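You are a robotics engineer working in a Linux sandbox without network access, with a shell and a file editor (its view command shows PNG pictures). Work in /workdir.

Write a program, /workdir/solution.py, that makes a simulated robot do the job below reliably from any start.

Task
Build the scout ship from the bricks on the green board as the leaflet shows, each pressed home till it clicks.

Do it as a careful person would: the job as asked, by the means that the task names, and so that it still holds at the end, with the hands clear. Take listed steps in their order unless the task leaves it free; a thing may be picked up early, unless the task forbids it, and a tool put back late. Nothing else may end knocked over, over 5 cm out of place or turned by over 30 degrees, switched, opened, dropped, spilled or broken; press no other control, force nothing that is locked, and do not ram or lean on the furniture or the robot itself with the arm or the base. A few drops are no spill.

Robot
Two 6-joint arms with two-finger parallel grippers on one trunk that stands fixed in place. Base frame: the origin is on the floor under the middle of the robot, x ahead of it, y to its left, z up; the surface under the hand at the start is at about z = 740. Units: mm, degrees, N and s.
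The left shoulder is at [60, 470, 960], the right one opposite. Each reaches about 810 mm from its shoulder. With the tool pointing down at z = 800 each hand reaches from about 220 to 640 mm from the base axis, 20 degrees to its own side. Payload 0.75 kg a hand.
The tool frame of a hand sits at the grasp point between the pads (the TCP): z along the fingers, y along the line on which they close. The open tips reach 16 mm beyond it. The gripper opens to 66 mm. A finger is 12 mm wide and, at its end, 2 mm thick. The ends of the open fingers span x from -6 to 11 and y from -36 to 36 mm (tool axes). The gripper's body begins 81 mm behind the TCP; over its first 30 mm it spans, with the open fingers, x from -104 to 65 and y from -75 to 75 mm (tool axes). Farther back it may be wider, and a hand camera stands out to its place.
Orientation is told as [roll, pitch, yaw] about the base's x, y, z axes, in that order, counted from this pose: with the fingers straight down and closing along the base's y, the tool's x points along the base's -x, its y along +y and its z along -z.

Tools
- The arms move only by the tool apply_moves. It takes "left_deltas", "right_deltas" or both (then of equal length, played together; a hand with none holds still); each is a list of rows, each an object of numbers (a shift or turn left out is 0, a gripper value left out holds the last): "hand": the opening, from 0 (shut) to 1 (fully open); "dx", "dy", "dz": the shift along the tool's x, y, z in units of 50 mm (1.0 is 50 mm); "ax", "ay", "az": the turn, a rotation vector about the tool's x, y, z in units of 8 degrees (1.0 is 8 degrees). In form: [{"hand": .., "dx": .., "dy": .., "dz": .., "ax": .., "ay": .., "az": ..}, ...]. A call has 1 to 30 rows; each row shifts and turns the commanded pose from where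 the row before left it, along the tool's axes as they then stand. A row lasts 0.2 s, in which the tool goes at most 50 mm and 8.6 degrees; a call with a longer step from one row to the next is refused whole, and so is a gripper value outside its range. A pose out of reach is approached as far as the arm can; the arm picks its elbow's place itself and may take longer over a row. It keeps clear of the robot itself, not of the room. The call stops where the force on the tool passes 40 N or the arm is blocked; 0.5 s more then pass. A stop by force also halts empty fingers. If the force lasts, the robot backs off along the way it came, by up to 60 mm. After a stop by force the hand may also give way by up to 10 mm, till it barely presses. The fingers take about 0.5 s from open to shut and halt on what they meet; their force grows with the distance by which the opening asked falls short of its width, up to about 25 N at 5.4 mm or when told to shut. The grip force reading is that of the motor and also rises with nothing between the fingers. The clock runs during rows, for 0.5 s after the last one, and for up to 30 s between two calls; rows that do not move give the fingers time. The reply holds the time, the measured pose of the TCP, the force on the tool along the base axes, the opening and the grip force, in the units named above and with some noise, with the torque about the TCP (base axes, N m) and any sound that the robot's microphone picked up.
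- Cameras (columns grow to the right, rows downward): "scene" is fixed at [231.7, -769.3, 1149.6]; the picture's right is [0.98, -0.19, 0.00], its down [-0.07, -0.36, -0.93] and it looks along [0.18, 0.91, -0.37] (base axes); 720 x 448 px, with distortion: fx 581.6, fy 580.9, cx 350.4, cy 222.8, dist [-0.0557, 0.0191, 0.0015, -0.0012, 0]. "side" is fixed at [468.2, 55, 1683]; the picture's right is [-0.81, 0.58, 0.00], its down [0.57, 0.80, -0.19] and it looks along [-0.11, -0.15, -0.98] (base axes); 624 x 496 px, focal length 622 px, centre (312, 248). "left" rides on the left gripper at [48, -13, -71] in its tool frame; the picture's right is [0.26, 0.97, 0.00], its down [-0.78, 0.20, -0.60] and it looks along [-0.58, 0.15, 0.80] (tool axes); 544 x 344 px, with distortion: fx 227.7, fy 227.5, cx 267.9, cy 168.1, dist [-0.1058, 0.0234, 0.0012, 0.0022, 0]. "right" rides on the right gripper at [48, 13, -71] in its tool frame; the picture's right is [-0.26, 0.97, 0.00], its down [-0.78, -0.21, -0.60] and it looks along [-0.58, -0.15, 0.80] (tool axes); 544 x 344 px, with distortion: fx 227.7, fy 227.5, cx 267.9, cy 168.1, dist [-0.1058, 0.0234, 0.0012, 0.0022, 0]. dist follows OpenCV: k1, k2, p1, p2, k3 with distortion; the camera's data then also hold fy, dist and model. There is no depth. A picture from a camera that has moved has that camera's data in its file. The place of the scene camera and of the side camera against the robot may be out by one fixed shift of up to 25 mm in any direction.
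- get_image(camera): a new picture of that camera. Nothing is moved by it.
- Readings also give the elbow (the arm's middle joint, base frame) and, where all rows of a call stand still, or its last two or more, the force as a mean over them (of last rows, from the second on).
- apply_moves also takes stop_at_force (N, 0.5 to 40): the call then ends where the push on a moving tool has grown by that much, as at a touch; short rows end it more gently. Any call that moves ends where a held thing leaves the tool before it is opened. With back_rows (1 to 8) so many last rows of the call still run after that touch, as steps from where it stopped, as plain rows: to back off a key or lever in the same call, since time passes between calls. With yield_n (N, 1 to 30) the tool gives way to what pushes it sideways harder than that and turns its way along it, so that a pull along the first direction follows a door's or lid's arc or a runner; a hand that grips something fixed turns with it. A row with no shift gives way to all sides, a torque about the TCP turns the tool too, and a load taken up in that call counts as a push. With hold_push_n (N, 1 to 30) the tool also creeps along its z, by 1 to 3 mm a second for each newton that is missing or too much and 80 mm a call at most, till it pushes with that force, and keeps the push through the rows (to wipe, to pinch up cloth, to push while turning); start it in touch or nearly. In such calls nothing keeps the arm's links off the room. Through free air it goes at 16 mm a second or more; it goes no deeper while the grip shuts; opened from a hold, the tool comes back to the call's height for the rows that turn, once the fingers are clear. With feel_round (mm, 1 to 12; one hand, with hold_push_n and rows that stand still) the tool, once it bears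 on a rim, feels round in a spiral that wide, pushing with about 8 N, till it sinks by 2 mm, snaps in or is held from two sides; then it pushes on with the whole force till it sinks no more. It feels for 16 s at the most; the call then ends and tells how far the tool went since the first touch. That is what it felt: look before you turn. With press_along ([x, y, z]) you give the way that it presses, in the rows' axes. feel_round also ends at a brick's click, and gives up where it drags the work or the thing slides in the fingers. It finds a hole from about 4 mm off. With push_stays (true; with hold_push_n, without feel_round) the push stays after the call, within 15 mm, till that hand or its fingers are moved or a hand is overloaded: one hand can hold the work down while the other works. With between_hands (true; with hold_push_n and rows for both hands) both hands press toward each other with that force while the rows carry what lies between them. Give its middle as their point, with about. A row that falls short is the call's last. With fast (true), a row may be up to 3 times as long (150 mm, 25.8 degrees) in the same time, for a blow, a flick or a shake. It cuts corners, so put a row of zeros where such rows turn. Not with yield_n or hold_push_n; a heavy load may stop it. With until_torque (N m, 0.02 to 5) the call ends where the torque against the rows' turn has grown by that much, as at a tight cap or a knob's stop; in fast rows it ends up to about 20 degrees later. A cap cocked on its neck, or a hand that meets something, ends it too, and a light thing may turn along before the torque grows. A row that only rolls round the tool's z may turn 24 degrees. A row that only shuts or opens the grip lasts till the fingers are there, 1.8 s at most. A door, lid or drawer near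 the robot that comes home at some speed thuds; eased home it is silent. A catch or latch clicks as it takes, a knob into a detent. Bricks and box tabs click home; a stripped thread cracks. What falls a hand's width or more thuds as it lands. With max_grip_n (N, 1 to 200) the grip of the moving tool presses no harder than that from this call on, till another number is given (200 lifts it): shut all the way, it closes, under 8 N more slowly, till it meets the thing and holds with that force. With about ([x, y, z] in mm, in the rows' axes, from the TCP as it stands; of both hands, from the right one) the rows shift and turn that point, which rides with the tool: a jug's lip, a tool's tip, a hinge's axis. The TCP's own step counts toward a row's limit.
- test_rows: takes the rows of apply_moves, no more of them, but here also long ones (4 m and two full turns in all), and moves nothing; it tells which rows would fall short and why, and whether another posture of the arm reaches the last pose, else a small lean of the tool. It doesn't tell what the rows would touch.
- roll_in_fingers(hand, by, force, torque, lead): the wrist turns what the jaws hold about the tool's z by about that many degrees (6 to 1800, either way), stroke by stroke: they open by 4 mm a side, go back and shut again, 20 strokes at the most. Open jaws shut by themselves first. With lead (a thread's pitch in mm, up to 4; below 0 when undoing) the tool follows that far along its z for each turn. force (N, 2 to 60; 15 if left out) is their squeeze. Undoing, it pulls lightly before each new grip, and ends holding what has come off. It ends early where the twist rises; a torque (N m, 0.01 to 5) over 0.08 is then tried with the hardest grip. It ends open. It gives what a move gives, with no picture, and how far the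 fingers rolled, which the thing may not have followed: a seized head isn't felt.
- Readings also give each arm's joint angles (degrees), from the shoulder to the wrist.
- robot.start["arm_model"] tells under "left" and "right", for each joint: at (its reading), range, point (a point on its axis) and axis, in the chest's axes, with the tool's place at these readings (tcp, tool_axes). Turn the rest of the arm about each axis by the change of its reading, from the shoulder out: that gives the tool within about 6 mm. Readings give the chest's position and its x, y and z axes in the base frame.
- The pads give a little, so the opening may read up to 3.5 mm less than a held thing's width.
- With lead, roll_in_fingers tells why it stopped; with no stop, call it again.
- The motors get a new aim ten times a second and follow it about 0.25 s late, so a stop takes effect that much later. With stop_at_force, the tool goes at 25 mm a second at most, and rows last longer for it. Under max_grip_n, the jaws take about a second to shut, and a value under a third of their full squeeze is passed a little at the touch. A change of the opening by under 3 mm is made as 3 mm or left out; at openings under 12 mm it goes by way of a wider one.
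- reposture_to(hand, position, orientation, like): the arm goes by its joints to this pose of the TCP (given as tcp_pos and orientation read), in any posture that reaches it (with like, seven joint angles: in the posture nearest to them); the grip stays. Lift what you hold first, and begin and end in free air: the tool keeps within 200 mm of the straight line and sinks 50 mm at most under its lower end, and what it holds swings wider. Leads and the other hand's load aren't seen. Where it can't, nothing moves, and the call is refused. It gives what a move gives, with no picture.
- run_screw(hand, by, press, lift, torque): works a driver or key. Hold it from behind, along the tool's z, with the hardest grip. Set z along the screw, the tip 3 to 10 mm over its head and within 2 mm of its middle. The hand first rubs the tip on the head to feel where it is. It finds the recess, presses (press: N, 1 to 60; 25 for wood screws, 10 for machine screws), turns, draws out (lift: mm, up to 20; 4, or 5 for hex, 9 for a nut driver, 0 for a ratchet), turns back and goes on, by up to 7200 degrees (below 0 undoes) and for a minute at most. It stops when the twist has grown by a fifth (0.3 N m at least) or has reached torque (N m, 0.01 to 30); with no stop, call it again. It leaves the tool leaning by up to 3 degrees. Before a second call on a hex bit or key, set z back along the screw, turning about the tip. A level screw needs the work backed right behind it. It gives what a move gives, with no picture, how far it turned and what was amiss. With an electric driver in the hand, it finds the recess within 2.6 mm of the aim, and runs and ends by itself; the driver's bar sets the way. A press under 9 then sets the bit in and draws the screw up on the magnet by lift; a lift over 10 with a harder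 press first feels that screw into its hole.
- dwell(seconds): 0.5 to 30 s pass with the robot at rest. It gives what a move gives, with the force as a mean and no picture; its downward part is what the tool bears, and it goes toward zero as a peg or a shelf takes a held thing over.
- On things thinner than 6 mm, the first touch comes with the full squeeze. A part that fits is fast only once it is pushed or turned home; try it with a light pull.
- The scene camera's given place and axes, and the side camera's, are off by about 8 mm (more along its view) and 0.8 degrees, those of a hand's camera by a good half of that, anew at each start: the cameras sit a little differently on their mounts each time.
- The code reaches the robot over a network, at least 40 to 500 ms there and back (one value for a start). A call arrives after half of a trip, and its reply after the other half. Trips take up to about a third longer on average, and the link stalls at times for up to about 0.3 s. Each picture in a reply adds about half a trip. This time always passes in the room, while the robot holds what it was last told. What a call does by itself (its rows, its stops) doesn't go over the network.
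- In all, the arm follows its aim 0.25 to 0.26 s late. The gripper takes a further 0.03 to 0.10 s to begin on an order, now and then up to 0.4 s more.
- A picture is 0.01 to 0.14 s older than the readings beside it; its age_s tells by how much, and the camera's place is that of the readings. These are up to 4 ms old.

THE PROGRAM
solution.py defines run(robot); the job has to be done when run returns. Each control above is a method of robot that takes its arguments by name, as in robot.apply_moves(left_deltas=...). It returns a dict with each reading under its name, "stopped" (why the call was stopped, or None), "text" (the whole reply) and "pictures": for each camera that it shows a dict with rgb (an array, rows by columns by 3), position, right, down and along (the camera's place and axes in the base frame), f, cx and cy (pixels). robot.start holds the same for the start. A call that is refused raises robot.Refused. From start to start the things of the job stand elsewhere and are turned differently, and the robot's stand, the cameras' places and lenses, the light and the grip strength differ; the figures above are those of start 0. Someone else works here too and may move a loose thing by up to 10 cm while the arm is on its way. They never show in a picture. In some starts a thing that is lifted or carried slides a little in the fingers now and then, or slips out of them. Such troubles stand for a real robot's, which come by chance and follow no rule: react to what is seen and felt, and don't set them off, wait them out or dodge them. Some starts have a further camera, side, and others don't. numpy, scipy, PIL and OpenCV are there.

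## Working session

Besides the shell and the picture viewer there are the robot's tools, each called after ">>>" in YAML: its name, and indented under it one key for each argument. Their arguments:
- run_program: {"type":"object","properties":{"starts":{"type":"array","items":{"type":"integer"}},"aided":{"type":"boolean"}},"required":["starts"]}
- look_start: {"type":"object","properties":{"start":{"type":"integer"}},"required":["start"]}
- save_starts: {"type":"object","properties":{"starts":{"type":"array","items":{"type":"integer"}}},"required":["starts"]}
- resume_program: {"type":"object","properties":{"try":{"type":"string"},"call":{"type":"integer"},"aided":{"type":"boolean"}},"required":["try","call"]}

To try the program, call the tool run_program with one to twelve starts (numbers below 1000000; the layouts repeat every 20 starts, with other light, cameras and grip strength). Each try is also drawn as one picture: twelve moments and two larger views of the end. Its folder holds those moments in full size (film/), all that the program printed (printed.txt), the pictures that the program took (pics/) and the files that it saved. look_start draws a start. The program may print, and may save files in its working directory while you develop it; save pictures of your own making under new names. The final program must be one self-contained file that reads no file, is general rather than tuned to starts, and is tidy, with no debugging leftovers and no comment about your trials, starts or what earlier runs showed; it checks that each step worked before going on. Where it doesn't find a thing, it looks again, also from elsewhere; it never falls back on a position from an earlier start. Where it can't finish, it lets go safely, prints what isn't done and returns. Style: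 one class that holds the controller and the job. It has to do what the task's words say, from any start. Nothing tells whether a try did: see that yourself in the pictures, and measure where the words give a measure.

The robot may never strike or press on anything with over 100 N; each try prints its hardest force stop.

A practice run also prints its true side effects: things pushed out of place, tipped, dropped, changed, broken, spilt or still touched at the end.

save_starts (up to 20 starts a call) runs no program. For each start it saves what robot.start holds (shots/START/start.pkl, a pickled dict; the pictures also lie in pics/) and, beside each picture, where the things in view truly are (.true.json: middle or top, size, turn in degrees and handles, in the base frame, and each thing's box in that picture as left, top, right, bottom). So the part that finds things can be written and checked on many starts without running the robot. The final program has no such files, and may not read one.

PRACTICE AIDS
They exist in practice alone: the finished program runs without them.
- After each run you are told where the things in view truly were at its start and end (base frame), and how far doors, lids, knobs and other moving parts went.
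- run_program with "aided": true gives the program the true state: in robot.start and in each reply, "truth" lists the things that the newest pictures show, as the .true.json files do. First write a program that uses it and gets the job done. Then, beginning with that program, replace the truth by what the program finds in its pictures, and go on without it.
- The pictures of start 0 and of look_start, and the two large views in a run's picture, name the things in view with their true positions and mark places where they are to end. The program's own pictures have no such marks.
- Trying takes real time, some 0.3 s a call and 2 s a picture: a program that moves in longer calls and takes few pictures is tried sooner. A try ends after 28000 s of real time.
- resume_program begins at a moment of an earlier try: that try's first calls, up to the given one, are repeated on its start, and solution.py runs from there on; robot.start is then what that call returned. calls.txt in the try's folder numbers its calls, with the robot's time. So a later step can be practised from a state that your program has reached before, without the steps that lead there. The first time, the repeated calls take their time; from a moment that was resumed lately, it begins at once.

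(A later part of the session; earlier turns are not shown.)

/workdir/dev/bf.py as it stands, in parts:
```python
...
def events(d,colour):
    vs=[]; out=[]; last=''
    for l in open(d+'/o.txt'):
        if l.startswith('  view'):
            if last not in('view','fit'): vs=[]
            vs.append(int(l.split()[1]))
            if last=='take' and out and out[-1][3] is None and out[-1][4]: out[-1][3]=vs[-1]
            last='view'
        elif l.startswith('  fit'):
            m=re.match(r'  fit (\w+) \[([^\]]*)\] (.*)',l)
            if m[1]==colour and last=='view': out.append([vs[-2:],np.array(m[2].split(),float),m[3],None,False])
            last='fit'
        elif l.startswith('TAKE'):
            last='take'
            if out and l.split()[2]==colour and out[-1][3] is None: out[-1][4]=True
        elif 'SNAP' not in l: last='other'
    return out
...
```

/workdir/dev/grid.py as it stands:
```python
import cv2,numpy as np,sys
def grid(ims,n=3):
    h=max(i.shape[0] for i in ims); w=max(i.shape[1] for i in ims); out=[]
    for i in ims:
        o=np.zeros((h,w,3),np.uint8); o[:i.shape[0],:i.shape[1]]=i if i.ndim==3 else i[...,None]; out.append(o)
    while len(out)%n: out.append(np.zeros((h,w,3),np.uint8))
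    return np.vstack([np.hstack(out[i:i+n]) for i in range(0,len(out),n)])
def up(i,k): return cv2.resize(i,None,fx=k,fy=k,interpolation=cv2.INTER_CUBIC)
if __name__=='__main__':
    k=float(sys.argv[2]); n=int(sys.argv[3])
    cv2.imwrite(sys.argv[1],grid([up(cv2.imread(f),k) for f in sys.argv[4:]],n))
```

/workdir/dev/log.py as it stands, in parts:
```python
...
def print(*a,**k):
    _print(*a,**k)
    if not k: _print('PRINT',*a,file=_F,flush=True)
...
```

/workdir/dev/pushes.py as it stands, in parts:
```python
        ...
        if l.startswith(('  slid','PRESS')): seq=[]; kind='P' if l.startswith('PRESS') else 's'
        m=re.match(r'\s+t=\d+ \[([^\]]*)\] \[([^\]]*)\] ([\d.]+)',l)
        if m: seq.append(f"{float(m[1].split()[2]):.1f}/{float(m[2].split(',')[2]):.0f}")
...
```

>>> run_program:
  starts: [40,41,42,44,45,49,51,52,53,55,58,59]

```text
start 40: the program ran to its end; ended at 528 s after 395 calls; force stops 0; side effects: none; picture: runs/034_start40/film.png
truly, at the start (base frame, mm): grey base plate middle [361.0, -111.0, 750.0], turned 82.0 degrees; white two-by-four brick middle [393.0, -221.0, 754.0], turned 28.0 degrees; yellow two-by-two brick middle [310.0, 10.0, 748.0], turned 104.0 degrees; orange two-by-two sloped brick middle [352.0, -30.0, 754.0], turned -170.0 degrees; blue two-by-two sloped brick middle [415.0, 157.0, 746.0], turned 103.0 degrees; blue two-by-two sloped brick middle [389.0, -29.0, 754.0], turned 103.0 degrees; white two-by-three brick middle [400.0, 8.0, 754.0], turned -159.0 degrees; black two-by-two sloped brick middle [445.0, -225.0, 754.0], turned 122.0 degrees; red two-by-two sloped brick middle [467.0, -61.0, 754.0], turned 83.0 degrees; building board middle [430.0, -110.0, 744.0],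 turned -90.0 degrees; purple two-by-two brick middle [356.0, 40.0, 754.0], turned -86.0 degrees; scout ship leaflet middle [708.0, -94.0, 873.0], turned -92.0 degrees
truly, at the end (base frame, mm): grey base plate middle [361.0, -116.0, 750.0], turned 83.0 degrees; white two-by-four brick middle [359.0, -132.0, 757.0], turned 83.0 degrees; yellow two-by-two brick middle [362.0, -108.0, 757.0], turned 173.0 degrees; orange two-by-two sloped brick middle [364.0, -92.0, 757.0], turned 83.0 degrees; blue two-by-two sloped brick middle [375.0, -134.0, 757.0], turned -7.0 degrees; blue two-by-two sloped brick middle [343.0, -130.0, 757.0], turned 173.0 degrees; white two-by-three brick middle [359.0, -136.0, 766.0], turned 83.0 degrees; black two-by-two sloped brick middle [361.0, -116.0, 766.0], turned 82.0 degrees; red two-by-two sloped brick middle [358.0, -140.0, 776.0], turned 82.0 degrees; building board middle [430.0, -110.0, 744.0], turned -90.0 degrees; purple two-by-two brick middle [356.0, 40.0, 754.0], turned -86.0 degrees
yellow brick: the yellow brick isn't where it was
The scout ship is built.

start 41: the program ran to its end; ended at 562 s after 427 calls; force stops 0; side effects: none; picture: runs/034_start41/film.png
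truly, at the start (base frame, mm): grey base plate middle [331.0, -110.0, 750.0], turned -89.0 degrees; white two-by-four brick middle [256.0, -66.0, 748.0], turned -87.0 degrees; yellow two-by-two brick middle [277.0, 87.0, 753.0], turned -19.0 degrees; orange two-by-two sloped brick middle [436.0, -183.0, 754.0], turned 158.0 degrees; blue two-by-two sloped brick middle [349.0, 140.0, 746.0], turned 96.0 degrees; blue two-by-two sloped brick middle [428.0, -78.0, 754.0], turned -95.0 degrees; white two-by-three brick middle [360.0, -6.0, 754.0], turned 146.0 degrees; black two-by-two sloped brick middle [335.0, -217.0, 754.0], turned 72.0 degrees; red two-by-two sloped brick middle [375.0, -181.0, 754.0], turned 141.0 degrees; purple two-by-two brick middle [306.0, 41.0, 754.0], turned -86.0 degrees; building board middle [380.0, -110.0, 744.0], turned -90.0 degrees; scout ship leaflet middle [656.0, -58.0, 873.0], turned -79.0 degrees
truly, at the end (base frame, mm): grey base plate middle [330.0, -115.0, 750.0], turned -87.0 degrees; white two-by-four brick middle [331.0, -131.0, 757.0], turned -87.0 degrees; yellow two-by-two brick middle [330.0, -107.0, 757.0], turned -177.0 degrees; orange two-by-two sloped brick middle [329.0, -91.0, 757.0], turned 93.0 degrees; blue two-by-two sloped brick middle [347.0, -130.0, 757.0], turned 3.0 degrees; blue two-by-two sloped brick middle [315.0, -131.0, 757.0], turned -177.0 degrees; white two-by-three brick middle [331.0, -135.0, 766.0], turned -87.0 degrees; black two-by-two sloped brick middle [330.0, -115.0, 767.0], turned 93.0 degrees; red two-by-two sloped brick middle [331.0, -139.0, 776.0], turned 93.0 degrees; building board middle [380.0, -110.0, 744.0], turned -90.0 degrees; purple two-by-two brick middle [306.0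, 40.0, 754.0], turned -86.0 degrees
The scout ship is built.

start 42: the program ran to its end; ended at 789 s after 597 calls; force stops 0; side effects: none; picture: runs/034_start42/film.png
truly, at the start (base frame, mm): grey base plate middle [425.0, 24.0, 750.0], turned 160.0 degrees; white two-by-four brick middle [509.0, -129.0, 754.0], turned -116.0 degrees; yellow two-by-two brick middle [347.0, 171.0, 746.0], turned -168.0 degrees; orange two-by-two sloped brick middle [417.0, -52.0, 754.0], turned 127.0 degrees; blue two-by-two sloped brick middle [438.0, 262.0, 746.0], turned -82.0 degrees; blue two-by-two sloped brick middle [530.0, 55.0, 754.0], turned 64.0 degrees; white two-by-three brick middle [405.0, -116.0, 754.0], turned -88.0 degrees; black two-by-two sloped brick middle [468.0, 104.0, 754.0], turned 90.0 degrees; red two-by-two sloped brick middle [535.0, -31.0, 754.0], turned 133.0 degrees; purple two-by-two brick middle [406.0, 140.0, 754.0], turned -86.0 degrees; building board middle [480.0, -10.0, 744.0], turned -90.0 degrees
truly, at the end (base frame, mm): grey base plate middle [425.0, 27.0, 750.0], turned 161.0 degrees; white two-by-four brick middle [410.0, 32.0, 757.0], turned 161.0 degrees; yellow two-by-two brick middle [433.0, 24.0, 757.0], turned -109.0 degrees; orange two-by-two sloped brick middle [448.0, 19.0, 757.0], turned -19.0 degrees; blue two-by-two sloped brick middle [405.0, 17.0, 757.0], turned -109.0 degrees; blue two-by-two sloped brick middle [415.0, 47.0, 757.0], turned 72.0 degrees; white two-by-three brick middle [406.0, 33.0, 766.0], turned 161.0 degrees; black two-by-two sloped brick middle [425.0, 27.0, 766.0], turned -19.0 degrees; red two-by-two sloped brick middle [403.0, 35.0, 776.0], turned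 -19.0 degrees; purple two-by-two brick middle [406.0, 141.0, 754.0], turned -86.0 degrees
The scout ship is built.

start 44: the program ran to its end; ended at 597 s after 466 calls; force stops 1, the hardest at 43 N; side effects: none; picture: runs/034_start44/film.png
truly, at the start (base frame, mm): grey base plate middle [332.0, -123.0, 750.0], turned -88.0 degrees; white two-by-four brick middle [257.0, -106.0, 748.0], turned 83.0 degrees; yellow two-by-two brick middle [346.0, 133.0, 746.0], turned 146.0 degrees; orange two-by-two sloped brick middle [363.0, -38.0, 754.0], turned -56.0 degrees; blue two-by-two sloped brick middle [296.0, 100.0, 746.0], turned 74.0 degrees; blue two-by-two sloped brick middle [428.0, -196.0, 754.0], turned 31.0 degrees; white two-by-three brick middle [261.0, -152.0, 749.0], turned 109.0 degrees; black two-by-two sloped brick middle [279.0, -50.0, 754.0], turned -36.0 degrees; red two-by-two sloped brick middle [324.0, -55.0, 754.0], turned 3.0 degrees; purple two-by-two brick middle [306.0, 27.0, 754.0], turned -86.0 degrees; building board middle [381.0, -123.0, 744.0], turned -90.0 degrees; scout ship leaflet middle [634.0, -157.0, 873.0], turned -83.0 degrees
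truly, at the end (base frame, mm): grey base plate middle [327.0, -124.0, 750.0], turned -89.0 degrees; white two-by-four brick middle [327.0, -140.0, 757.0], turned 91.0 degrees; yellow two-by-two brick middle [327.0, -116.0, 757.0], turned 1.0 degrees; orange two-by-two sloped brick middle [327.0, -100.0, 757.0], turned 91.0 degrees; blue two-by-two sloped brick middle [311.0, -141.0, 757.0], turned -179.0 degrees; blue two-by-two sloped brick middle [343.0, -140.0, 757.0], turned 1.0 degrees; white two-by-three brick middle [327.0, -144.0, 766.0], turned -89.0 degrees; black two-by-two sloped brick middle [327.0, -124.0, 767.0], turned 91.0 degrees; red two-by-two sloped brick middle [327.0, -148.0, 776.0], turned 91.0 degrees; building board middle [382.0, -123.0, 744.0], turned -90.0 degrees; scout ship leaflet middle [634.0, -157.0, 873.0], turned -83.0 degrees; purple two-by-two brick middle [307.0, 27.0, 754.0], turned -86.0 degrees
The scout ship is built.

start 45: the program ran to its end; ended at 1168 s after 839 calls; force stops 2, the hardest at 45 N; side effects: none; picture: runs/034_start45/film.png
truly, at the start (base frame, mm): grey base plate middle [381.0, 40.0, 750.0], turned -89.0 degrees; white two-by-four brick middle [445.0, -78.0, 754.0], turned 59.0 degrees; yellow two-by-two brick middle [280.0, 163.0, 746.0], turned -129.0 degrees; orange two-by-two sloped brick middle [490.0, 46.0, 754.0], turned -144.0 degrees; blue two-by-two sloped brick middle [449.0, 231.0, 754.0], turned -35.0 degrees; blue two-by-two sloped brick middle [408.0, 122.0, 754.0], turned 105.0 degrees; white two-by-three brick middle [308.0, 75.0, 749.0], turned 127.0 degrees; black two-by-two sloped brick middle [459.0, 145.0, 754.0], turned 95.0 degrees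; red two-by-two sloped brick middle [446.0, 16.0, 754.0], turned -49.0 degrees; building board middle [430.0, 40.0, 744.0], turned -90.0 degrees; purple two-by-two brick middle [356.0, 190.0, 754.0], turned -86.0 degrees; scout ship leaflet middle [686.0, 138.0, 873.0], turned -81.0 degrees
truly, at the end (base frame, mm): grey base plate middle [383.0, 33.0, 750.0], turned -88.0 degrees; white two-by-four brick middle [383.0, 17.0, 757.0], turned 92.0 degrees; yellow two-by-two brick middle [382.0, 41.0, 757.0], turned 2.0 degrees; orange two-by-two sloped brick middle [382.0, 57.0, 757.0], turned 92.0 degrees; blue two-by-two sloped brick middle [399.0, 17.0, 757.0], turned 2.0 degrees; blue two-by-two sloped brick middle [367.0, 16.0, 757.0], turned -178.0 degrees; white two-by-three brick middle [383.0, 13.0, 766.0], turned -88.0 degrees; black two-by-two sloped brick middle [383.0, 33.0, 766.0], turned 92.0 degrees; red two-by-two sloped brick middle [383.0, 9.0, 776.0], turned 92.0 degrees; purple two-by-two brick middle [356.0, 189.0, 754.0], turned -86.0 degrees
red brick: the fingers didn't close squarely on the red brick
The scout ship is built.

start 49: the program ran to its end; ended at 849 s after 637 calls; force stops 2, the hardest at 43 N; side effects: none; picture: runs/034_start49/film.png
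truly, at the start (base frame, mm): grey base plate middle [416.0, 116.0, 750.0], turned 161.0 degrees; white two-by-four brick middle [458.0, -17.0, 754.0], turned -91.0 degrees; yellow two-by-two brick middle [473.0, 215.0, 754.0], turned 149.0 degrees; orange two-by-two sloped brick middle [515.0, 5.0, 754.0], turned 125.0 degrees; blue two-by-two sloped brick middle [507.0, 262.0, 754.0], turned 11.0 degrees; blue two-by-two sloped brick middle [453.0, 47.0, 754.0], turned -122.0 degrees; white two-by-three brick middle [405.0, -16.0, 754.0], turned -88.0 degrees; black two-by-two sloped brick middle [509.0, 195.0, 754.0], turned 95.0 degrees; red two-by-two sloped brick middle [493.0, 47.0, 754.0], turned 147.0 degrees; purple two-by-two brick middle [406.0, 240.0, 754.0], turned -86.0 degrees; building board middle [480.0, 90.0, 744.0], turned -90.0 degrees
truly, at the end (base frame, mm): grey base plate middle [411.0, 121.0, 750.0], turned 161.0 degrees; white two-by-four brick middle [396.0, 126.0, 757.0], turned 161.0 degrees; yellow two-by-two brick middle [419.0, 119.0, 757.0], turned 71.0 degrees; orange two-by-two sloped brick middle [434.0, 114.0, 757.0], turned -19.0 degrees; blue two-by-two sloped brick middle [391.0, 111.0, 757.0], turned -109.0 degrees; blue two-by-two sloped brick middle [401.0, 141.0, 757.0], turned 71.0 degrees; white two-by-three brick middle [392.0, 128.0, 766.0], turned 161.0 degrees; black two-by-two sloped brick middle [411.0, 121.0, 766.0], turned -19.0 degrees; red two-by-two sloped brick middle [388.0, 129.0, 776.0], turned -19.0 degrees; purple two-by-two brick middle [405.0, 240.0, 754.0], turned -86.0 degrees; building board middle [479.0, 90.0, 744.0], turned -90.0 degrees
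orange brick: the fingers didn't close squarely on the orange brick
The scout ship is built.

start 51: the program ran to its end; ended at 679 s after 530 calls; force stops 0; side effects: none; picture: runs/034_start51/film.png
truly, at the start (base frame, mm): grey base plate middle [387.0, 13.0, 750.0], turned 178.0 degrees; white two-by-four brick middle [327.0, -167.0, 754.0], turned 73.0 degrees; yellow two-by-two brick middle [379.0, 164.0, 746.0], turned -8.0 degrees; orange two-by-two sloped brick middle [440.0, -143.0, 754.0], turned 78.0 degrees; blue two-by-two sloped brick middle [531.0, 67.0, 754.0], turned -60.0 degrees; blue two-by-two sloped brick middle [480.0, -137.0, 754.0], turned -118.0 degrees; white two-by-three brick middle [317.0, -50.0, 751.0], turned -55.0 degrees; black two-by-two sloped brick middle [458.0, -173.0, 754.0], turned -8.0 degrees; red two-by-two sloped brick middle [483.0, -94.0, 754.0], turned -162.0 degrees; purple two-by-two brick middle [356.0, 90.0, 754.0], turned -86.0 degrees; building board middle [430.0, -60.0, 744.0], turned -90.0 degrees
truly, at the end (base frame, mm): grey base plate middle [366.0, 25.0, 750.0], turned -178.0 degrees; white two-by-four brick middle [350.0, 24.0, 757.0], turned -178.0 degrees; yellow two-by-two brick middle [374.0, 25.0, 757.0], turned -178.0 degrees; orange two-by-two sloped brick middle [390.0, 25.0, 757.0], turned 2.0 degrees; blue two-by-two sloped brick middle [350.0, 8.0, 757.0], turned -88.0 degrees; blue two-by-two sloped brick middle [349.0, 40.0, 757.0], turned 92.0 degrees; white two-by-three brick middle [346.0, 24.0, 766.0], turned 2.0 degrees; black two-by-two sloped brick middle [366.0, 25.0, 766.0], turned 2.0 degrees; red two-by-two sloped brick middle [342.0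, 24.0, 776.0], turned 2.0 degrees; purple two-by-two brick middle [356.0, 91.0, 754.0], turned -86.0 degrees
white brick: the white brick can't be built in as it sits in the fingers
white brick: the white brick can't be built in as it sits in the fingers
white brick: the left hand was stopped on its way
The scout ship is built.

start 52: the program ran to its end; ended at 570 s after 475 calls; force stops 0; side effects: none; picture: runs/034_start52/film.png
truly, at the start (base frame, mm): grey base plate middle [393.0, 37.0, 750.0], turned -89.0 degrees; white two-by-four brick middle [454.0, -58.0, 754.0], turned -78.0 degrees; yellow two-by-two brick middle [363.0, 239.0, 751.0], turned -153.0 degrees; orange two-by-two sloped brick middle [411.0, 117.0, 754.0], turned 162.0 degrees; blue two-by-two sloped brick middle [444.0, 280.0, 746.0], turned -84.0 degrees; blue two-by-two sloped brick middle [377.0, 102.0, 754.0], turned -76.0 degrees; white two-by-three brick middle [310.0, 12.0, 746.0], turned 68.0 degrees; black two-by-two sloped brick middle [448.0, 149.0, 754.0], turned -171.0 degrees; red two-by-two sloped brick middle [457.0, 3.0, 754.0], turned 74.0 degrees; building board middle [442.0, 37.0, 744.0], turned -90.0 degrees; purple two-by-two brick middle [368.0, 187.0, 754.0], turned -86.0 degrees; scout ship leaflet middle [691.0, 1.0, 873.0], turned -92.0 degrees
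truly, at the end (base frame, mm): grey base plate middle [392.0, 42.0, 750.0], turned -99.0 degrees; white two-by-four brick middle [389.0, 26.0, 757.0], turned -99.0 degrees; yellow two-by-two brick middle [393.0, 50.0, 757.0], turned 171.0 degrees; orange two-by-two sloped brick middle [395.0, 66.0, 757.0], turned 81.0 degrees; blue two-by-two sloped brick middle [405.0, 24.0, 757.0], turned -9.0 degrees; blue two-by-two sloped brick middle [374.0, 29.0, 757.0], turned 171.0 degrees; white two-by-three brick middle [389.0, 22.0, 766.0], turned -99.0 degrees; black two-by-two sloped brick middle [392.0, 42.0, 766.0], turned 81.0 degrees; red two-by-two sloped brick middle [388.0, 18.0, 776.0], turned 81.0 degrees; purple two-by-two brick middle [368.0, 187.0, 754.0], turned -86.0 degrees
The scout ship is built.

start 53: the program ran to its end; ended at 576 s after 412 calls; force stops 0; side effects: none; picture: runs/034_start53/film.png
truly, at the start (base frame, mm): grey base plate middle [381.0, -10.0, 750.0], turned -89.0 degrees; white two-by-four brick middle [316.0, 70.0, 751.0], turned -130.0 degrees; yellow two-by-two brick middle [392.0, 134.0, 754.0], turned -168.0 degrees; orange two-by-two sloped brick middle [448.0, -94.0, 754.0], turned 32.0 degrees; blue two-by-two sloped brick middle [434.0, 261.0, 746.0], turned 55.0 degrees; blue two-by-two sloped brick middle [363.0, 54.0, 754.0], turned 65.0 degrees; white two-by-three brick middle [311.0, -105.0, 746.0], turned -88.0 degrees; black two-by-two sloped brick middle [459.0, 95.0, 754.0], turned 95.0 degrees; red two-by-two sloped brick middle [406.0, 66.0, 754.0], turned -89.0 degrees; purple two-by-two brick middle [356.0, 140.0, 754.0], turned -86.0 degrees; building board middle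 [430.0, -10.0, 744.0], turned -90.0 degrees; scout ship leaflet middle [710.0, 34.0, 873.0], turned -99.0 degrees
truly, at the end (base frame, mm): grey base plate middle [367.0, -21.0, 750.0], turned -90.0 degrees; white two-by-four brick middle [367.0, -37.0, 757.0], turned 90.0 degrees; yellow two-by-two brick middle [367.0, -13.0, 757.0], turned 0.0 degrees; orange two-by-two sloped brick middle [367.0, 3.0, 757.0], turned 90.0 degrees; blue two-by-two sloped brick middle [383.0, -37.0, 757.0], turned 0.0 degrees; blue two-by-two sloped brick middle [351.0, -37.0, 757.0], turned -180.0 degrees; white two-by-three brick middle [367.0, -41.0, 766.0], turned -90.0 degrees; black two-by-two sloped brick middle [367.0, -21.0, 766.0], turned 90.0 degrees; red two-by-two sloped brick middle [367.0, -45.0, 776.0], turned 91.0 degrees; purple two-by-two brick middle [356.0, 140.0, 754.0], turned -86.0 degrees
The scout ship is built.

start 55: the program ran to its end; ended at 1175 s after 691 calls; force stops 1, the hardest at 41 N; side effects: none; picture: runs/034_start55/film.png
truly, at the start (base frame, mm): grey base plate middle [407.0, -71.0, 750.0], turned -38.0 degrees; white two-by-four brick middle [462.0, -176.0, 754.0], turned 31.0 degrees; yellow two-by-two brick middle [411.0, 188.0, 746.0], turned 35.0 degrees; orange two-by-two sloped brick middle [509.0, -59.0, 754.0], turned 88.0 degrees; blue two-by-two sloped brick middle [463.0, 90.0, 754.0], turned -83.0 degrees; blue two-by-two sloped brick middle [519.0, -107.0, 754.0], turned -101.0 degrees; white two-by-three brick middle [474.0, 32.0, 754.0], turned -151.0 degrees; black two-by-two sloped brick middle [422.0, 50.0, 754.0], turned 11.0 degrees; red two-by-two sloped brick middle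 [512.0, -143.0, 754.0], turned -92.0 degrees; purple two-by-two brick middle [406.0, 91.0, 754.0], turned -86.0 degrees; building board middle [480.0, -60.0, 744.0], turned -90.0 degrees
truly, at the end (base frame, mm): grey base plate middle [404.0, -69.0, 750.0], turned -38.0 degrees; white two-by-four brick middle [391.0, -59.0, 757.0], turned -38.0 degrees; yellow two-by-two brick middle [410.0, -74.0, 757.0], turned -38.0 degrees; orange two-by-two sloped brick middle [423.0, -84.0, 757.0], turned -38.0 degrees; blue two-by-two sloped brick middle [381.0, -72.0, 757.0], turned -128.0 degrees; blue two-by-two sloped brick middle [401.0, -47.0, 757.0], turned 52.0 degrees; white two-by-three brick middle [387.0, -55.0, 768.0], turned -48.0 degrees; black two-by-two sloped brick middle [421.0, 50.0, 754.0], turned 11.0 degrees; red two-by-two sloped brick middle [511.0, -143.0, 754.0], turned -92.0 degrees; purple two-by-two brick middle [405.0, 90.0, 754.0], turned -86.0 degrees
white brick: the plate isn't where it was
no white brick of the right kind was found
Not done: these bricks are not built in: white, black, red.

start 58: the program ran to its end; ended at 661 s after 571 calls; force stops 1, the hardest at 40 N; side effects: none; picture: runs/034_start58/film.png
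truly, at the start (base frame, mm): grey base plate middle [341.0, -37.0, 750.0], turned -14.0 degrees; white two-by-four brick middle [358.0, -217.0, 754.0], turned -91.0 degrees; yellow two-by-two brick middle [302.0, 144.0, 746.0], turned 110.0 degrees; orange two-by-two sloped brick middle [442.0, -155.0, 754.0], turned -28.0 degrees; blue two-by-two sloped brick middle [427.0, 139.0, 746.0], turned 12.0 degrees; blue two-by-two sloped brick middle [330.0, -127.0, 754.0], turned 52.0 degrees; white two-by-three brick middle [302.0, -182.0, 754.0], turned -25.0 degrees; black two-by-two sloped brick middle [409.0, -5.0, 754.0], turned 95.0 degrees; red two-by-two sloped brick middle [394.0, -189.0, 754.0], turned 24.0 degrees; purple two-by-two brick middle [306.0, 40.0, 754.0], turned -86.0 degrees; building board middle [380.0, -110.0, 744.0], turned -90.0 degrees; scout ship leaflet middle [657.0, -133.0, 873.0], turned -103.0 degrees
truly, at the end (base frame, mm): grey base plate middle [304.0, -23.0, 750.0], turned -26.0 degrees; white two-by-four brick middle [290.0, -16.0, 757.0], turned 154.0 degrees; yellow two-by-two brick middle [311.0, -27.0, 757.0], turned 64.0 degrees; orange two-by-two sloped brick middle [326.0, -34.0, 757.0], turned -26.0 degrees; blue two-by-two sloped brick middle [283.0, -31.0, 757.0], turned -116.0 degrees; blue two-by-two sloped brick middle [297.0, -2.0, 757.0], turned 64.0 degrees; white two-by-three brick middle [286.0, -15.0, 766.0], turned -26.0 degrees; black two-by-two sloped brick middle [304.0, -23.0, 766.0], turned -26.0 degrees; red two-by-two sloped brick middle [282.0, -13.0, 776.0], turned -26.0 degrees; building board middle [380.0, -110.0, 744.0], turned -90.0 degrees; purple two-by-two brick middle [306.0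, 40.0, 754.0], turned -86.0 degrees
blue brick: the left hand was stopped on its way
The scout ship is built.

start 59: the program ran to its end; ended at 719 s after 557 calls; force stops 2, the hardest at 42 N; side effects: none; picture: runs/034_start59/film.png
truly, at the start (base frame, mm): grey base plate middle [381.0, -10.0, 750.0], turned -89.0 degrees; white two-by-four brick middle [345.0, -106.0, 754.0], turned 160.0 degrees; yellow two-by-two brick middle [369.0, 200.0, 746.0], turned -105.0 degrees; orange two-by-two sloped brick middle [461.0, 59.0, 754.0], turned 55.0 degrees; blue two-by-two sloped brick middle [395.0, 241.0, 746.0], turned -51.0 degrees; blue two-by-two sloped brick middle [418.0, 62.0, 754.0], turned -114.0 degrees; white two-by-three brick middle [311.0, 7.0, 749.0], turned -129.0 degrees; black two-by-two sloped brick middle [439.0, -124.0, 754.0], turned -89.0 degrees; red two-by-two sloped brick middle [466.0, -23.0, 754.0], turned -178.0 degrees; building board middle [430.0, -10.0, 744.0], turned -90.0 degrees; purple two-by-two brick middle [356.0, 140.0, 754.0], turned -86.0 degrees; scout ship leaflet middle [702.0, -69.0, 873.0], turned -98.0 degrees
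truly, at the end (base frame, mm): grey base plate middle [384.0, -19.0, 750.0], turned -90.0 degrees; white two-by-four brick middle [384.0, -35.0, 757.0], turned -90.0 degrees; yellow two-by-two brick middle [384.0, -11.0, 757.0], turned -90.0 degrees; orange two-by-two sloped brick middle [384.0, 5.0, 757.0], turned 90.0 degrees; blue two-by-two sloped brick middle [400.0, -35.0, 757.0], turned 0.0 degrees; blue two-by-two sloped brick middle [368.0, -34.0, 757.0], turned 180.0 degrees; white two-by-three brick middle [384.0, -39.0, 766.0], turned 90.0 degrees; black two-by-two sloped brick middle [384.0, -19.0, 766.0], turned 90.0 degrees; red two-by-two sloped brick middle [384.0, -43.0, 776.0], turned 90.0 degrees; purple two-by-two brick middle [356.0, 138.0, 754.0], turned -86.0 degrees
orange brick: the orange brick can't be built in as it sits in the fingers
The scout ship is built.
```

```bash
cd /workdir && cp -r src bak/src_034 && cat src/*.py > bak/solution_034.py && grep -n "=====\|PRINT" runs/034_start55/o.txt && awk '/===== white \[-20/{f=1} f' runs/034_start55/o.txt | grep -v "SNAP" | cut -c1-150 | head -120
```

```text
20:===== white [-16.   0.   0.] t=71
191:===== yellow [8. 0. 0.] t=300
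273:===== orange [24.  0.  0.] t=393
330:===== blue [-16.  16.   0.] t=474
377:===== blue [-16. -16.   0.] t=529
450:===== white [-20.    0.    9.6] t=645
532:PRINT white brick: the plate isn't where it was
631:PRINT no white brick of the right kind was found
632:PRINT Not done: these bricks are not built in: white, black, red.
===== white [-20.    0.    9.6] t=645
SEARCH t=645
  view 66 t=648 r {'b': (73, 74), 'p': (26, 26)} [482.54 -58.88 -89.74 407.67 -67.94 -37.92] 6
  view 67 t=652 r {'b': (71, 71), 'p': (20, 20)} [482.53 -58.91 -89.75 407.58 -68.02 -37.88] 5
  fit white [476.26  33.42 752.97] (173, True, 0, -151)
SEARCH t=652
TAKE t=652 white right cost 32 open 30 tooltilt 22 q [  54.   61.   49.  -13.   51. -150.] want [ -2.92   0.   -22.16   0.   -22.     0.  ]
  view 68 t=659 r {'b': (36, 37), 'p': (19, 40)} [482.57 -59.02 -89.74 407.53 -68.05 -37.85] 5
    close goal z 754.53
    fingers 0 15.5 z 755.01
    fingers 0 14.8 z 754.8
  view 69 t=669 r {'b': (34, 34), 'p': (10, 10)} [482.6  -59.   -89.75 407.54 -68.02 -37.87] 4
  grip 69 24 [  0.25  -0.3  -11.21] 14.8
  lifted True
  held [ -2.98   0.   -22.2    0.   -33.14  -0.  ] 14.8
HOVER t=669
  view 70 t=679 r {'b': (13, 13), 'p': (38, 51)} [482.68 -59.   -89.74 407.86 -67.81 -38.  ] 5
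      seen [ 4.45  1.39 31.08  0.41 -0.74  0.32]
  grip 70 25 [ 1.1  -0.22  5.58] 14.8
      t=682 [-1.19  1.48 14.15  0.06  0.35  0.02] [4.4, 3.3, -1.6] 14.8
  view 71 t=682 r {'b': (8, 10), 'p': (43, 72)} [482.63 -58.99 -89.75 407.44 -67.13 -38.09] 5
      seen [-0.28  1.27 14.12  0.08  0.36  0.08]
  grip 71 25 [ 1.16 -0.3   5.57] 14.8
      t=684 [ 1.02  0.33  5.67  0.17 -0.05 -0.27] [0.8, -0.1, 0.8] 14.8
LAND t=684
      t=686 [ 0.57  0.05  2.75  0.18 -0.06  0.12] [-2.4, -4.1, 4.1] 14.8
  landed [0.71 0.05 1.7 ] inhand [0.73 0.67] [-2.4, -4.1, 4.1]
      t=687 [ 0.01  1.08  1.29  0.47 -0.15  0.23] [0.2, -1.8, 5.9] 14.8
      t=688 [-0.23  1.46  1.3   0.67 -0.15  0.28] [0.2, -1.1, 6.7] 14.8
      t=689 [-0.4   1.48  1.32  0.66 -0.05  0.28] [-0.4, -1.3, 3.8] 14.8
      t=690 [-0.47  1.18  1.24  0.46  0.05  0.03] [-1.5, -1.7, 5.3] 14.8
      t=691 [-0.55  1.12  1.24  0.46  0.05  0.03] [0.0, -1.4, 6.3] 14.8
      t=692 [-0.38  1.05  0.86  0.46  0.15 -0.07] [2.6, 3.0, 7.8] 14.8
  slid t=692 [0 0] [-0.38  1.05  0.86] [2.6, 3.0, 7.8]
      t=694 [ 0.29  1.19 -0.24  0.46  0.15 -0.07] [0.5, 1.0, 13.2] 14.8
      t=695 [ 0.38  1.3  -0.54  0.56  0.15 -0.1 ] [1.4, -1.4, 18.9] 14.8
      t=697 [ 0.45  1.36 -1.04  0.46  0.15 -0.27] [-1.1, -1.4, 20.2] 14.8
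      t=698 [ 0.54  1.18 -1.87  0.56  0.05 -0.2 ] [1.9, 0.2, 23.4] 14.8
      t=700 [ 0.54  1.13 -2.07  0.46  0.04 -0.17] [-1.7, -3.2, 26.9] 14.8
      t=701 [ 0.69  1.16 -2.27  0.56  0.04 -0.2 ] [2.1, 0.7, 32.4] 14.8
      t=702 [ 0.69  1.16 -2.27  0.56  0.04 -0.2 ] [1.2, 0.3, 34.2] 14.8
      t=704 [-1.18  0.9  -2.41  0.17 -0.06  0.01] [-2.2, -2.2, 0.8] 14.8
  pushed t=704 3.13 [-1.18  0.9  -2.41  0.17 -0.06  0.01] clicks 5
LET_GO t=704
    fingers 25 24.8 z 765.99
      t=706 [ 7.18 -0.03 16.15] [1.0, 3.1, -0.5] 24.8
PRESS t=706
    fingers 6 5.6 z 788.88
  view 72 t=708 r {'b': (11, 13), 'p': (43, 75)} [482.62 -58.98 -89.75 407.44 -67.33 -38.01] 6
      seen [ 8.28  0.23 16.91]
      t=711 [-3.76 -1.13  8.56] [-3.4, -1.8, 0.8] 5.6
      t=712 [-4.09 -1.15  8.29] [-1.8, -1.1, 0.8] 5.6
      t=713 [-3.69  0.31  6.3 ] [-3.1, -3.4, 1.0] 5.6
      t=714 [-2.86  1.36  2.87] [0.7, 0.0, 1.6] 5.6
      t=716 [-2.63  1.57  2.58] [-1.0, -0.3, 14.2] 5.6
      t=717 [-2.51  1.55  2.6 ] [1.7, 1.8, 19.5] 5.6
      t=719 [-2.52  1.6   2.53] [2.6, 0.9, 24.0] 5.6
      t=720 [-2.48  1.51  2.55] [-1.7, -1.2, 25.2] 5.6
      t=722 [-2.38  1.72  2.45] [0.6, -1.3, 31.5] 5.6
      t=723 [-2.32  1.66  2.45] [2.5, 0.9, 35.1] 5.6
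      t=724 [-2.82  1.66  2.65] [0.6, 1.5, 7.9] 5.6
  pushed t=724 0.42 [-2.82  1.66  2.65] clicks 5
    fingers 0 0.0 z 799.03
  view 73 t=727 r {'b': (10, 13), 'p': (32, 64)} [482.64 -58.98 -89.75 407.53 -67.42 -38.  ] 6
      seen [ 7.07  1.05 26.99]
      t=730 [-11.29   4.53   9.72] [-1.4, -1.6, 1.3] 0.0
      t=732 [-11.87   2.76   5.77] [-1.6, -1.9, 1.0] 0.0
      t=733 [-12.5    6.13   8.28] [0.5, -0.4, -1.3] 0.0
      t=734 [-11.64   6.6    7.59] [4.0, 3.4, -2.1] 0.0
      t=735 [-10.88   4.74   2.59] [0.3, 0.7, 1.3] 0.0
      t=737 [-11.18   4.09   2.47] [-2.0, -2.0, 13.4] 0.0
      t=738 [-10.98   4.68   2.3 ] [-0.3, 0.5, 20.0] 0.0
      t=740 [-11.04   5.28   1.91] [1.2, 1.4, 23.2] 0.0
      t=741 [-11.14   5.79   1.84] [0.9, 2.2, 26.0] 0.0
      t=743 [-11.19   6.41   1.63] [2.4, 3.0, 28.7] 0.0
      t=744 [-11.18   6.45   1.63] [3.7, 4.4, 30.8] 0.0
    t=746 ['stopped in row 3 (right hand): the force on the tool passed its limit at 41 N (the readings are from after the stop); the commanded pose i
      t=746 [-11.57   7.94   2.65] [1.7, 1.2, 1.3] 0.0
  pushed t=746 inf [-11.57   7.94   2.65] clicks 5
  view 74 t=749 r {'b': (13, 14), 'p': (27, 58)} [482.64 -58.97 -89.75 407.53 -67.42 -38.  ] 6
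      seen [ 0.96  9.57 34.46]
PRINT white brick: the plate isn't where it was
RECOVER t=749
LOCATE_PLATE t=752
  view 75 t=754 r {'b': (104, 105)} [482.64 -58.9  -89.74 407.56 -67.57 -38.02] 6
  view 76 t=759 r {'b': (109, 111)} [482.61 -58.97 -89.74 407.52 -67.6  -38.02] 6
  view 77 t=761 r {'b': (124, 127), 'p': (97, 132)} [482.57 -58.93 -89.75 407.14 -68.28 -37.75] 7
      seen None
  showing 77 0.95
SEARCH t=761
  view 78 t=764 r {'b': (106, 108), 'p': (88, 119)} [482.52 -58.94 -89.75 407.25 -68.25 -37.82] 7
  view 79 t=768 r {'b': (43, 44), 'p': (99, 124)} [482.48 -58.92 -89.76 407.21 -68.27 -37.84] 7
  fit white [391.31 -53.37 763.19] None
  view 80 t=774 r {'b': (73, 74), 'p': (100, 125)} [482.53 -58.96 -89.75 407.17 -67.95 -37.73] 6
  view 81 t=779 r {'b': (149, 151), 'p': (100, 131)} [482.46 -58.99 -89.74 407.31 -68.06 -37.74] 6
  view 82 t=781 r {'b': (154, 155), 'p': (105, 126)} [482.39 -59.1  -89.76 407.21 -68.26 -37.76] 6
  view 83 t=784 r {'b': (122, 124), 'p': (88, 113)} [482.23 -59.11 -89.79 407.17 -68.2  -37.8 ] 6
  view 84 t=791 l {'b': (123, 123), 'p': (9, 9)} [482.15 -58.89 -89.79 407.06 -68.17 -37.83] 6
  view 85 t=793 l {'b': (134, 135), 'p': (79, 91)} [481.84 -58.75 -89.74 406.91 -68.21 -37.78] 7
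  view 86 t=800 r {'b': (77, 77), 'p': (30, 30)} [481.81 -58.76 -89.75 406.58 -68.2  -37.77] 7
  view 87 t=803 r {'b': (139, 139), 'p': (55, 55)} [481.9  -58.66 -89.73 406.71 -68.21 -37.69] 8
  view 88 t=805 r {'b': (187, 188), 'p': (60, 82)} [482.   -58.62 -89.72 406.81 -68.22 -37.74] 8
  view 89 t=812 l {'b': (78, 78), 'p': (44, 44)} [481.77 -58.41 -89.67 406.53 -68.05 -37.8 ] 8
  view 90 t=819 r {'b': (54, 54), 'p': (46, 47)} [481.68 -58.51 -89.69 406.39 -68.03 -37.78] 8
  view 91 t=825 l {'b': (87, 87), 'p': (0, 0)} [481.7  -58.47 -89.7  406.41 -68.01 -37.78] 8
  view 92 t=827 l {'b': (102, 102), 'p': (0, 0)} [481.62 -58.42 -89.69 406.33 -67.97 -37.77] 8
  view 93 t=832 r {'b': (72, 72), 'p': (7, 7)} [481.56 -58.37 -89.69 406.28 -67.99 -37.81] 8
  view 94 t=834 r {'b': (69, 69), 'p': (0, 0)} [481.54 -58.38 -89.7  406.25 -68.01 -37.82] 8
  view 95 t=840 l {'b': (35, 35), 'p': (0, 0)} [481.44 -58.32 -89.68 406.17 -67.99 -37.8 ] 8
  view 96 t=846 r {'b': (20, 20), 'p': (0, 0)} [481.47 -58.29 -89.68 406.2  -67.98 -37.8 ] 8
  view 97 t=849 r {'b': (125, 126), 'p': (95, 125)} [481.46 -58.29 -89.68 406.17 -67.72 -37.7 ] 8
  view 98 t=854 r {'b': (99, 100), 'p': (93, 123)} [481.53 -58.28 -89.67 406.19 -67.81 -37.71] 9
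  view 99 t=856 r {'b': (62, 63), 'p': (98, 132)} [481.71 -58.22 -89.66 406.45 -67.51 -37.69] 9
  view 100 t=860 r {'b': (107, 109), 'p': (83, 113)} [481.61 -58.2  -89.67 406.52 -67.73 -37.67] 8
  view 101 t=862 r {'b': (151, 153), 'p': (105, 131)} [481.55 -58.23 -89.66 406.39 -67.86 -37.64] 8
  view 102 t=868 r {'b': (84, 84), 'p': (86, 110)} [481.58 -58.19 -89.67 406.28 -67.62 -37.6 ] 8
  view 103 t=871 r {'b': (84, 85), 'p': (54, 86)} [481.67 -58.22 -89.66 406.37 -67.57 -37.67] 8
  view 104 t=876 r {'b': (178, 180), 'p': (66, 95)} [481.66 -58.17 -89.66 406.58 -67.69 -37.61] 7
  view 105 t=883 l {'b': (123, 123), 'p': (9, 9)} [481.54 -58.18 -89.64 406.41 -67.76 -37.63] 7
  view 106 t=888 l {'b': (51, 51), 'p': (54, 54)} [481.58 -58.21 -89.65 406.41 -67.9  -37.64] 7
```

```bash
cd /workdir && cat dev/ov.py | head -40; cat dev/lo.py | head -30
```

```text
"""ov.py run ids... : logged views with the believed held brick (magenta), ship (cyan) and plate studs (yellow)"""
import sys,glob,pickle; sys.path.insert(0,'dev')
from grid import *
for n in sorted(glob.glob('src/*.py')): exec(compile(open(n).read(),n,'exec'))
np.set_printoptions(precision=2,suppress=True,linewidth=220)
def parts(): return [Record(colour=c, shape=SHAPES[k], seat=frame(about_z(h), (x, y, l * HEIGHT))) for c,k,x,y,l,h in STEPS]
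def load(run,i):
    d=pickle.load(open(glob.glob(f'runs/{run}')[0]+f'/v{int(i):03d}.pkl','rb')); v=Record(**d); v.rgb=v.rgb.astype(np.float32)
    balance(v,v.mat); v.hidden=v.fingers=finger_mask(v,v.mount)
    map_ground(v,slab_pose(v.mean,'board'),slab_pose(v.mean,'plate'))
    return v
BOX=(185,55,355,195)
def canvas(v,k=3,box=BOX): return up(v.rgb.astype(np.uint8)[box[1]:box[3],box[0]:box[2],::-1],k).copy()
def dots(im,v,pts,col,k=3,box=BOX,r=1):
    for p in project(v,pts): cv2.circle(im,tuple(np.round(np.clip((p-box[:2]+.5)*k-.5,-999,9999)).astype(int)),r,col,-1)
def brick(im,v,shape,seen,col,**k):
    e=brick_edges(shape,inverse(seen)[:3,3],True); dots(im,v,carry(seen,np.vstack([e.points,np.c_[shape.studs,np.full(len(shape.studs),11.3)]])),col,**k)
if __name__=='__main__':
    ims=[]
    for i in sys.argv[2:]:
        v=load(sys.argv[1],i); im=canvas(v); C=inverse(v.pose)@slab_pose(v.mean,'plate')
        if v.held: brick(im,v,SHAPES[v.held[1]],inverse(v.mount)@v.held[2],(255,0,255))
        for p in parts()[:v.built]: brick(im,v,p.shape,C@p.seat,(255,255,0))
        dots(im,v,carry(C,np.array([[x,y,1.7] for x in range(-36,37,8) for y in range(-28,29,8)])),(0,255,255))
        cv2.putText(im,str(i),(4,16),0,.6,(0,255,255),2); ims.append(im)
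    cv2.imwrite('view/a.png',grid(ims,3 if len(ims)!=4 else 2))
"""lo.py run:id ... : views (central part, enlarged) with the fitted loose bricks drawn"""
import sys; sys.path.insert(0,'dev')
from ov import *
ims=[]; box=(120,20,400,230); k=1.8
for a in sys.argv[1:]:
    run,i=a.split(':'); v=load(run,i); im=canvas(v,k,box)
    for c,ce,p in v.loose:
        q=carry(inverse(v.pose),ce)
        if q[2]>10:
            pp=tuple(np.clip((project(v,q)-box[:2])*k,-999,9999).astype(int)); cv2.putText(im,c[:3],pp,0,.45,(255,0,255),1)
            if p is not None:
                for kind in KINDS[c][-1:] if c!='white' else KINDS[c]: brick(im,v,SHAPES[kind],inverse(v.pose)@p,(255,0,255),k=k,box=box)
    C=inverse(v.pose)@slab_pose(v.mean,'plate')
    for p in parts()[:v.built]: brick(im,v,p.shape,C@p.seat,(255,255,0),k=k,box=box)
    dots(im,v,carry(C,plate_edges(np.zeros(3)).points),(0,255,255),k=k,box=box)
    if v.held: brick(im,v,SHAPES[v.held[1]],inverse(v.mount)@v.held[2],(0,0,255),k=k,box=box)
    cv2.putText(im,a[4:],(4,16),0,.6,(0,255,255),2); ims.append(im)
cv2.imwrite('view/a.png',grid(ims,3))
```

```bash
cd /workdir && python3 dev/lo.py 034_start55:70 034_start55:71 034_start55:72 034_start55:73 034_start55:74 034_start55:77
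```

```text
(no output)
```

View /workdir/view/a.png

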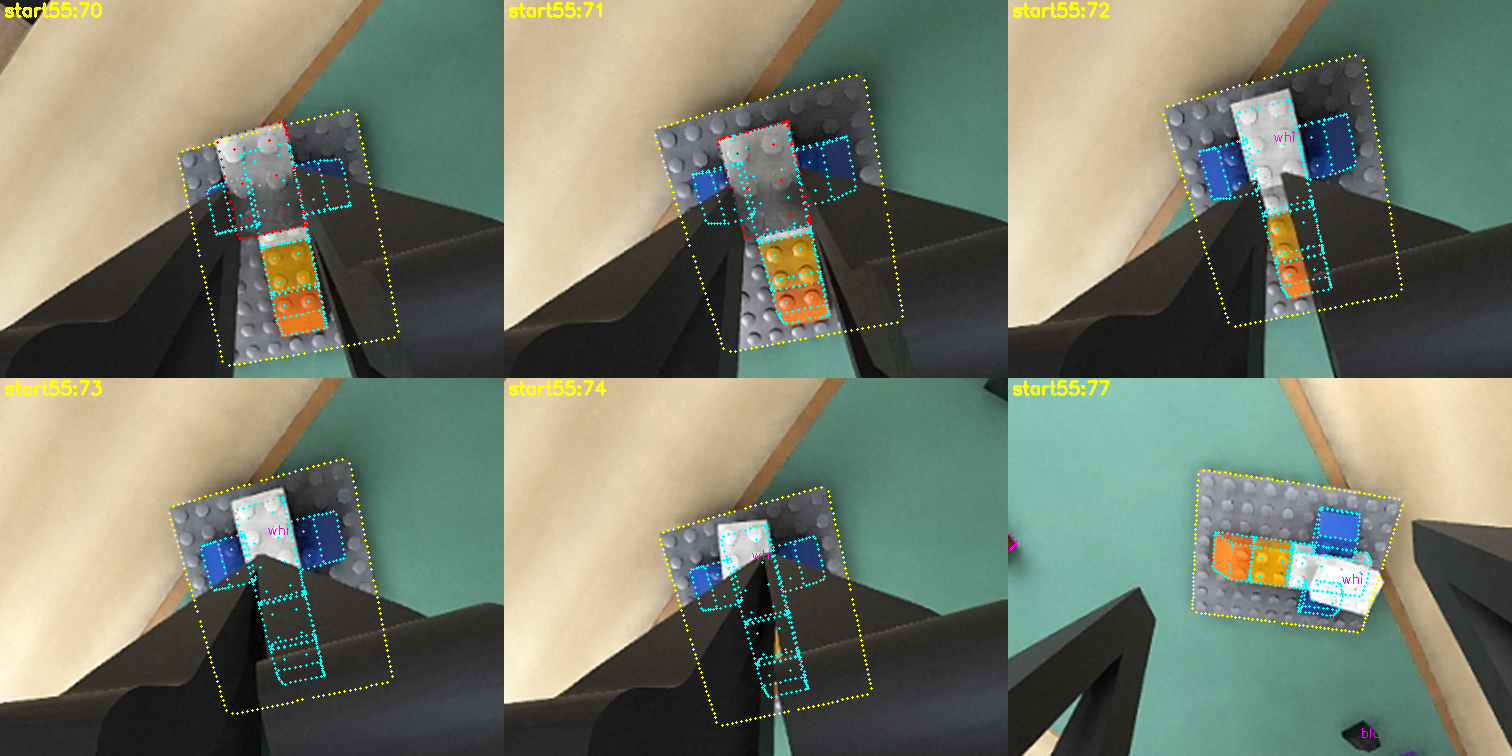

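```bash
cd /workdir && cat > dev/pr.py <<'E'
"""pr.py pattern : one line for each attempt at building in"""
import re,glob,sys
for f in sorted(glob.glob(f'runs/{sys.argv[1]}/o.txt')):
    out=[];line=None;last=None;prev=None
    def flush():
        global line
        if line and (len(sys.argv)>2 or not re.fullmatch(r'\S+ +p-?\d+ t\d+ s\S+ CLICK',line.strip())): out.append(line)
        line=None
    for l in open(f):
        if l.startswith('====='): flush(); col=l.split()[1][:3]
        if l.startswith('TAKE'): flush(); pitch=l.split('tooltilt')[1].split()[0]
        if l.startswith('HOVER'): flush(); line=f"{col} p{pitch} t{l.split('=')[1].strip()}"; kind='s'; zs=[]; clk=False
        if line is None: continue
        m=re.match(r'\s+t=\d+ \[([^\]]*)\] \[([^\]]*)\] ([\d.]+)',l)
        if m: zs.append((float(m[1].split()[2]),float(m[2].split(',')[2])))
        if 'heard' in l and 'click' in l: clk=True
        if l.startswith('  slid'): v=[x.replace(',',' ').split() for x in re.findall(r'\[([^\]]*)\]',l)]; at=','.join(f'{float(x):.1f}' for x in v[1]); zs=[]
        if l.startswith('PRESS'): kind='P'; zs=[]
        if l.startswith('  pushed'):
            z=[a for a,F in zs if F>9]
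            line+=(f" s({at})>{l.split()[2]}" if kind=='s' else f" P{z[0] if z else 99:.1f}>{min(z) if z else 99:.1f}")+(' CLICK' if clk else ''); clk=False; zs=[]
        if l.startswith('  lifted'): line+=' '+l.strip()
        if l.startswith('PRINT') and 'ship is' not in l: line+=' !'+l.split(':')[-1].strip()[:40]
    flush(); print('##',f.split('/')[1]); print('\n'.join(out))
E
python3 dev/pr.py '034_*' | cut -c1-210
```

```text
## 034_start40

## 034_start41

## 034_start42
whi p0 t141 s(0.1,0.3,1.2)>2.79 P0.3>0.1 CLICK
## 034_start44
whi p0 t118 s(0.2,-0.2,1.9)>inf P1.6>0.1 CLICK
blu p15 t320 s(-0.3,-0.9,1.9)>1.5 s(-0.2,-1.1,0.6)>0.2 s(-0.2,-1.0,0.5)>0.29 P2.0>0.8 P1.1>1.0 CLICK
## 034_start45
whi p8 t109 s(1.3,0.6,1.6)>0.9 s(1.2,0.3,1.6)>inf P2.3>2.0 P0.9>0.6 P99.0>99.0 P0.9>0.6 P99.0>99.0 lifted False P0.9>0.7 CLICK
yel p0 t312 s(-0.7,-1.7,1.7)>2.11 P0.8>0.4 CLICK
ora p15 t419 s(-1.9,-1.2,1.9)>3.27 P3.2>3.0 P1.5>1.1 P2.8>2.5 P1.8>1.3 P2.8>1.3 lifted True
whi p0 t749 s(0.6,-2.0,1.7)>3.47 P0.1>-0.0 CLICK
red p8 t886 s(0.1,-0.0,1.4)>3.17 P-9.1>-9.1 P99.0>99.0 P-8.8>-8.8 P99.0>99.0 P99.0>99.0 !the fingers didn't close squarely on the
## 034_start49
whi p15 t123 s(-0.1,0.2,1.2)>3.98 P1.1>0.6 P1.0>0.8 CLICK
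ora p15 t259 s(2.0,-0.2,0.3)>3.33 P-1.3>-1.3 P-1.1>-1.3 P-0.8>-1.1 P-1.0>-1.6 P-1.0>-1.0 !the fingers didn't close squarely on the
blu p0 t446 s(-0.8,-1.9,1.5)>2.38 P1.3>1.0 P1.2>0.9 P0.1>-0.5 P0.1>-0.6 CLICK
whi p8 t611 s(1.0,1.4,1.8)>2.13 P1.9>1.3 P1.8>1.4 P1.7>0.8 P0.9>0.1 P0.6>-0.3 CLICK
## 034_start51
whi p0 t423 !the white brick can't be built in as it 
whi p0 t465 !the white brick can't be built in as it 
## 034_start52
yel p0 t188 s(-0.6,0.2,1.4)>1.02 s(0.2,-0.7,0.8)>0.41 s(0.1,-0.7,0.8)>0.5 P0.4>0.4 CLICK
blu p0 t352 s(-6.3,-5.5,2.3)>2.79 lifted True
## 034_start53

## 034_start55
whi p0 t126 s(-0.0,0.4,1.3)>2.81 P1.4>1.3 P1.2>-1.3 P1.8>1.7 P1.5>1.4 P1.4>1.1 lifted False P1.0>0.0 CLICK
yel p22 t330 s(2.0,0.4,2.8)>3.2 P1.8>1.7 CLICK
whi p22 t669 s(-0.4,1.1,0.9)>3.13 P2.6>2.5 P2.5>1.6 !the plate isn't where it was !PRINT no white brick of the right kind w !white, black, red.
## 034_start58
whi p0 t85 s(-0.2,0.0,1.2)>3.45 P-0.2>-0.7 CLICK
blu p0 t289 !the left hand was stopped on its way
blu p0 t343 s(-0.8,-0.0,1.8)>0.32 s(-0.7,0.6,1.6)>0.2 s(-0.7,-1.0,1.7)>0.2 P1.5>1.4 P1.4>1.4 P1.7>1.6 P1.6>1.5 P1.6>1.6 lifted True
## 034_start59
whi p0 t103 s(0.1,0.1,1.4)>2.02 P1.1>-0.2 CLICK
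ora p0 t250 !the orange brick can't be built in as it
ora p0 t283 s(-0.8,-1.0,1.9)>1.07 s(-0.6,-1.1,1.2)>1.76 s(-0.4,-1.1,-0.3)>0.02 P2.2>2.1 P1.8>1.7 P1.2>0.9 P1.6>0.3 CLICK
red p8 t674 s(0.0,0.1,2.0)>1.69 s(0.6,-0.2,0.4)>1.41 CLICK
```

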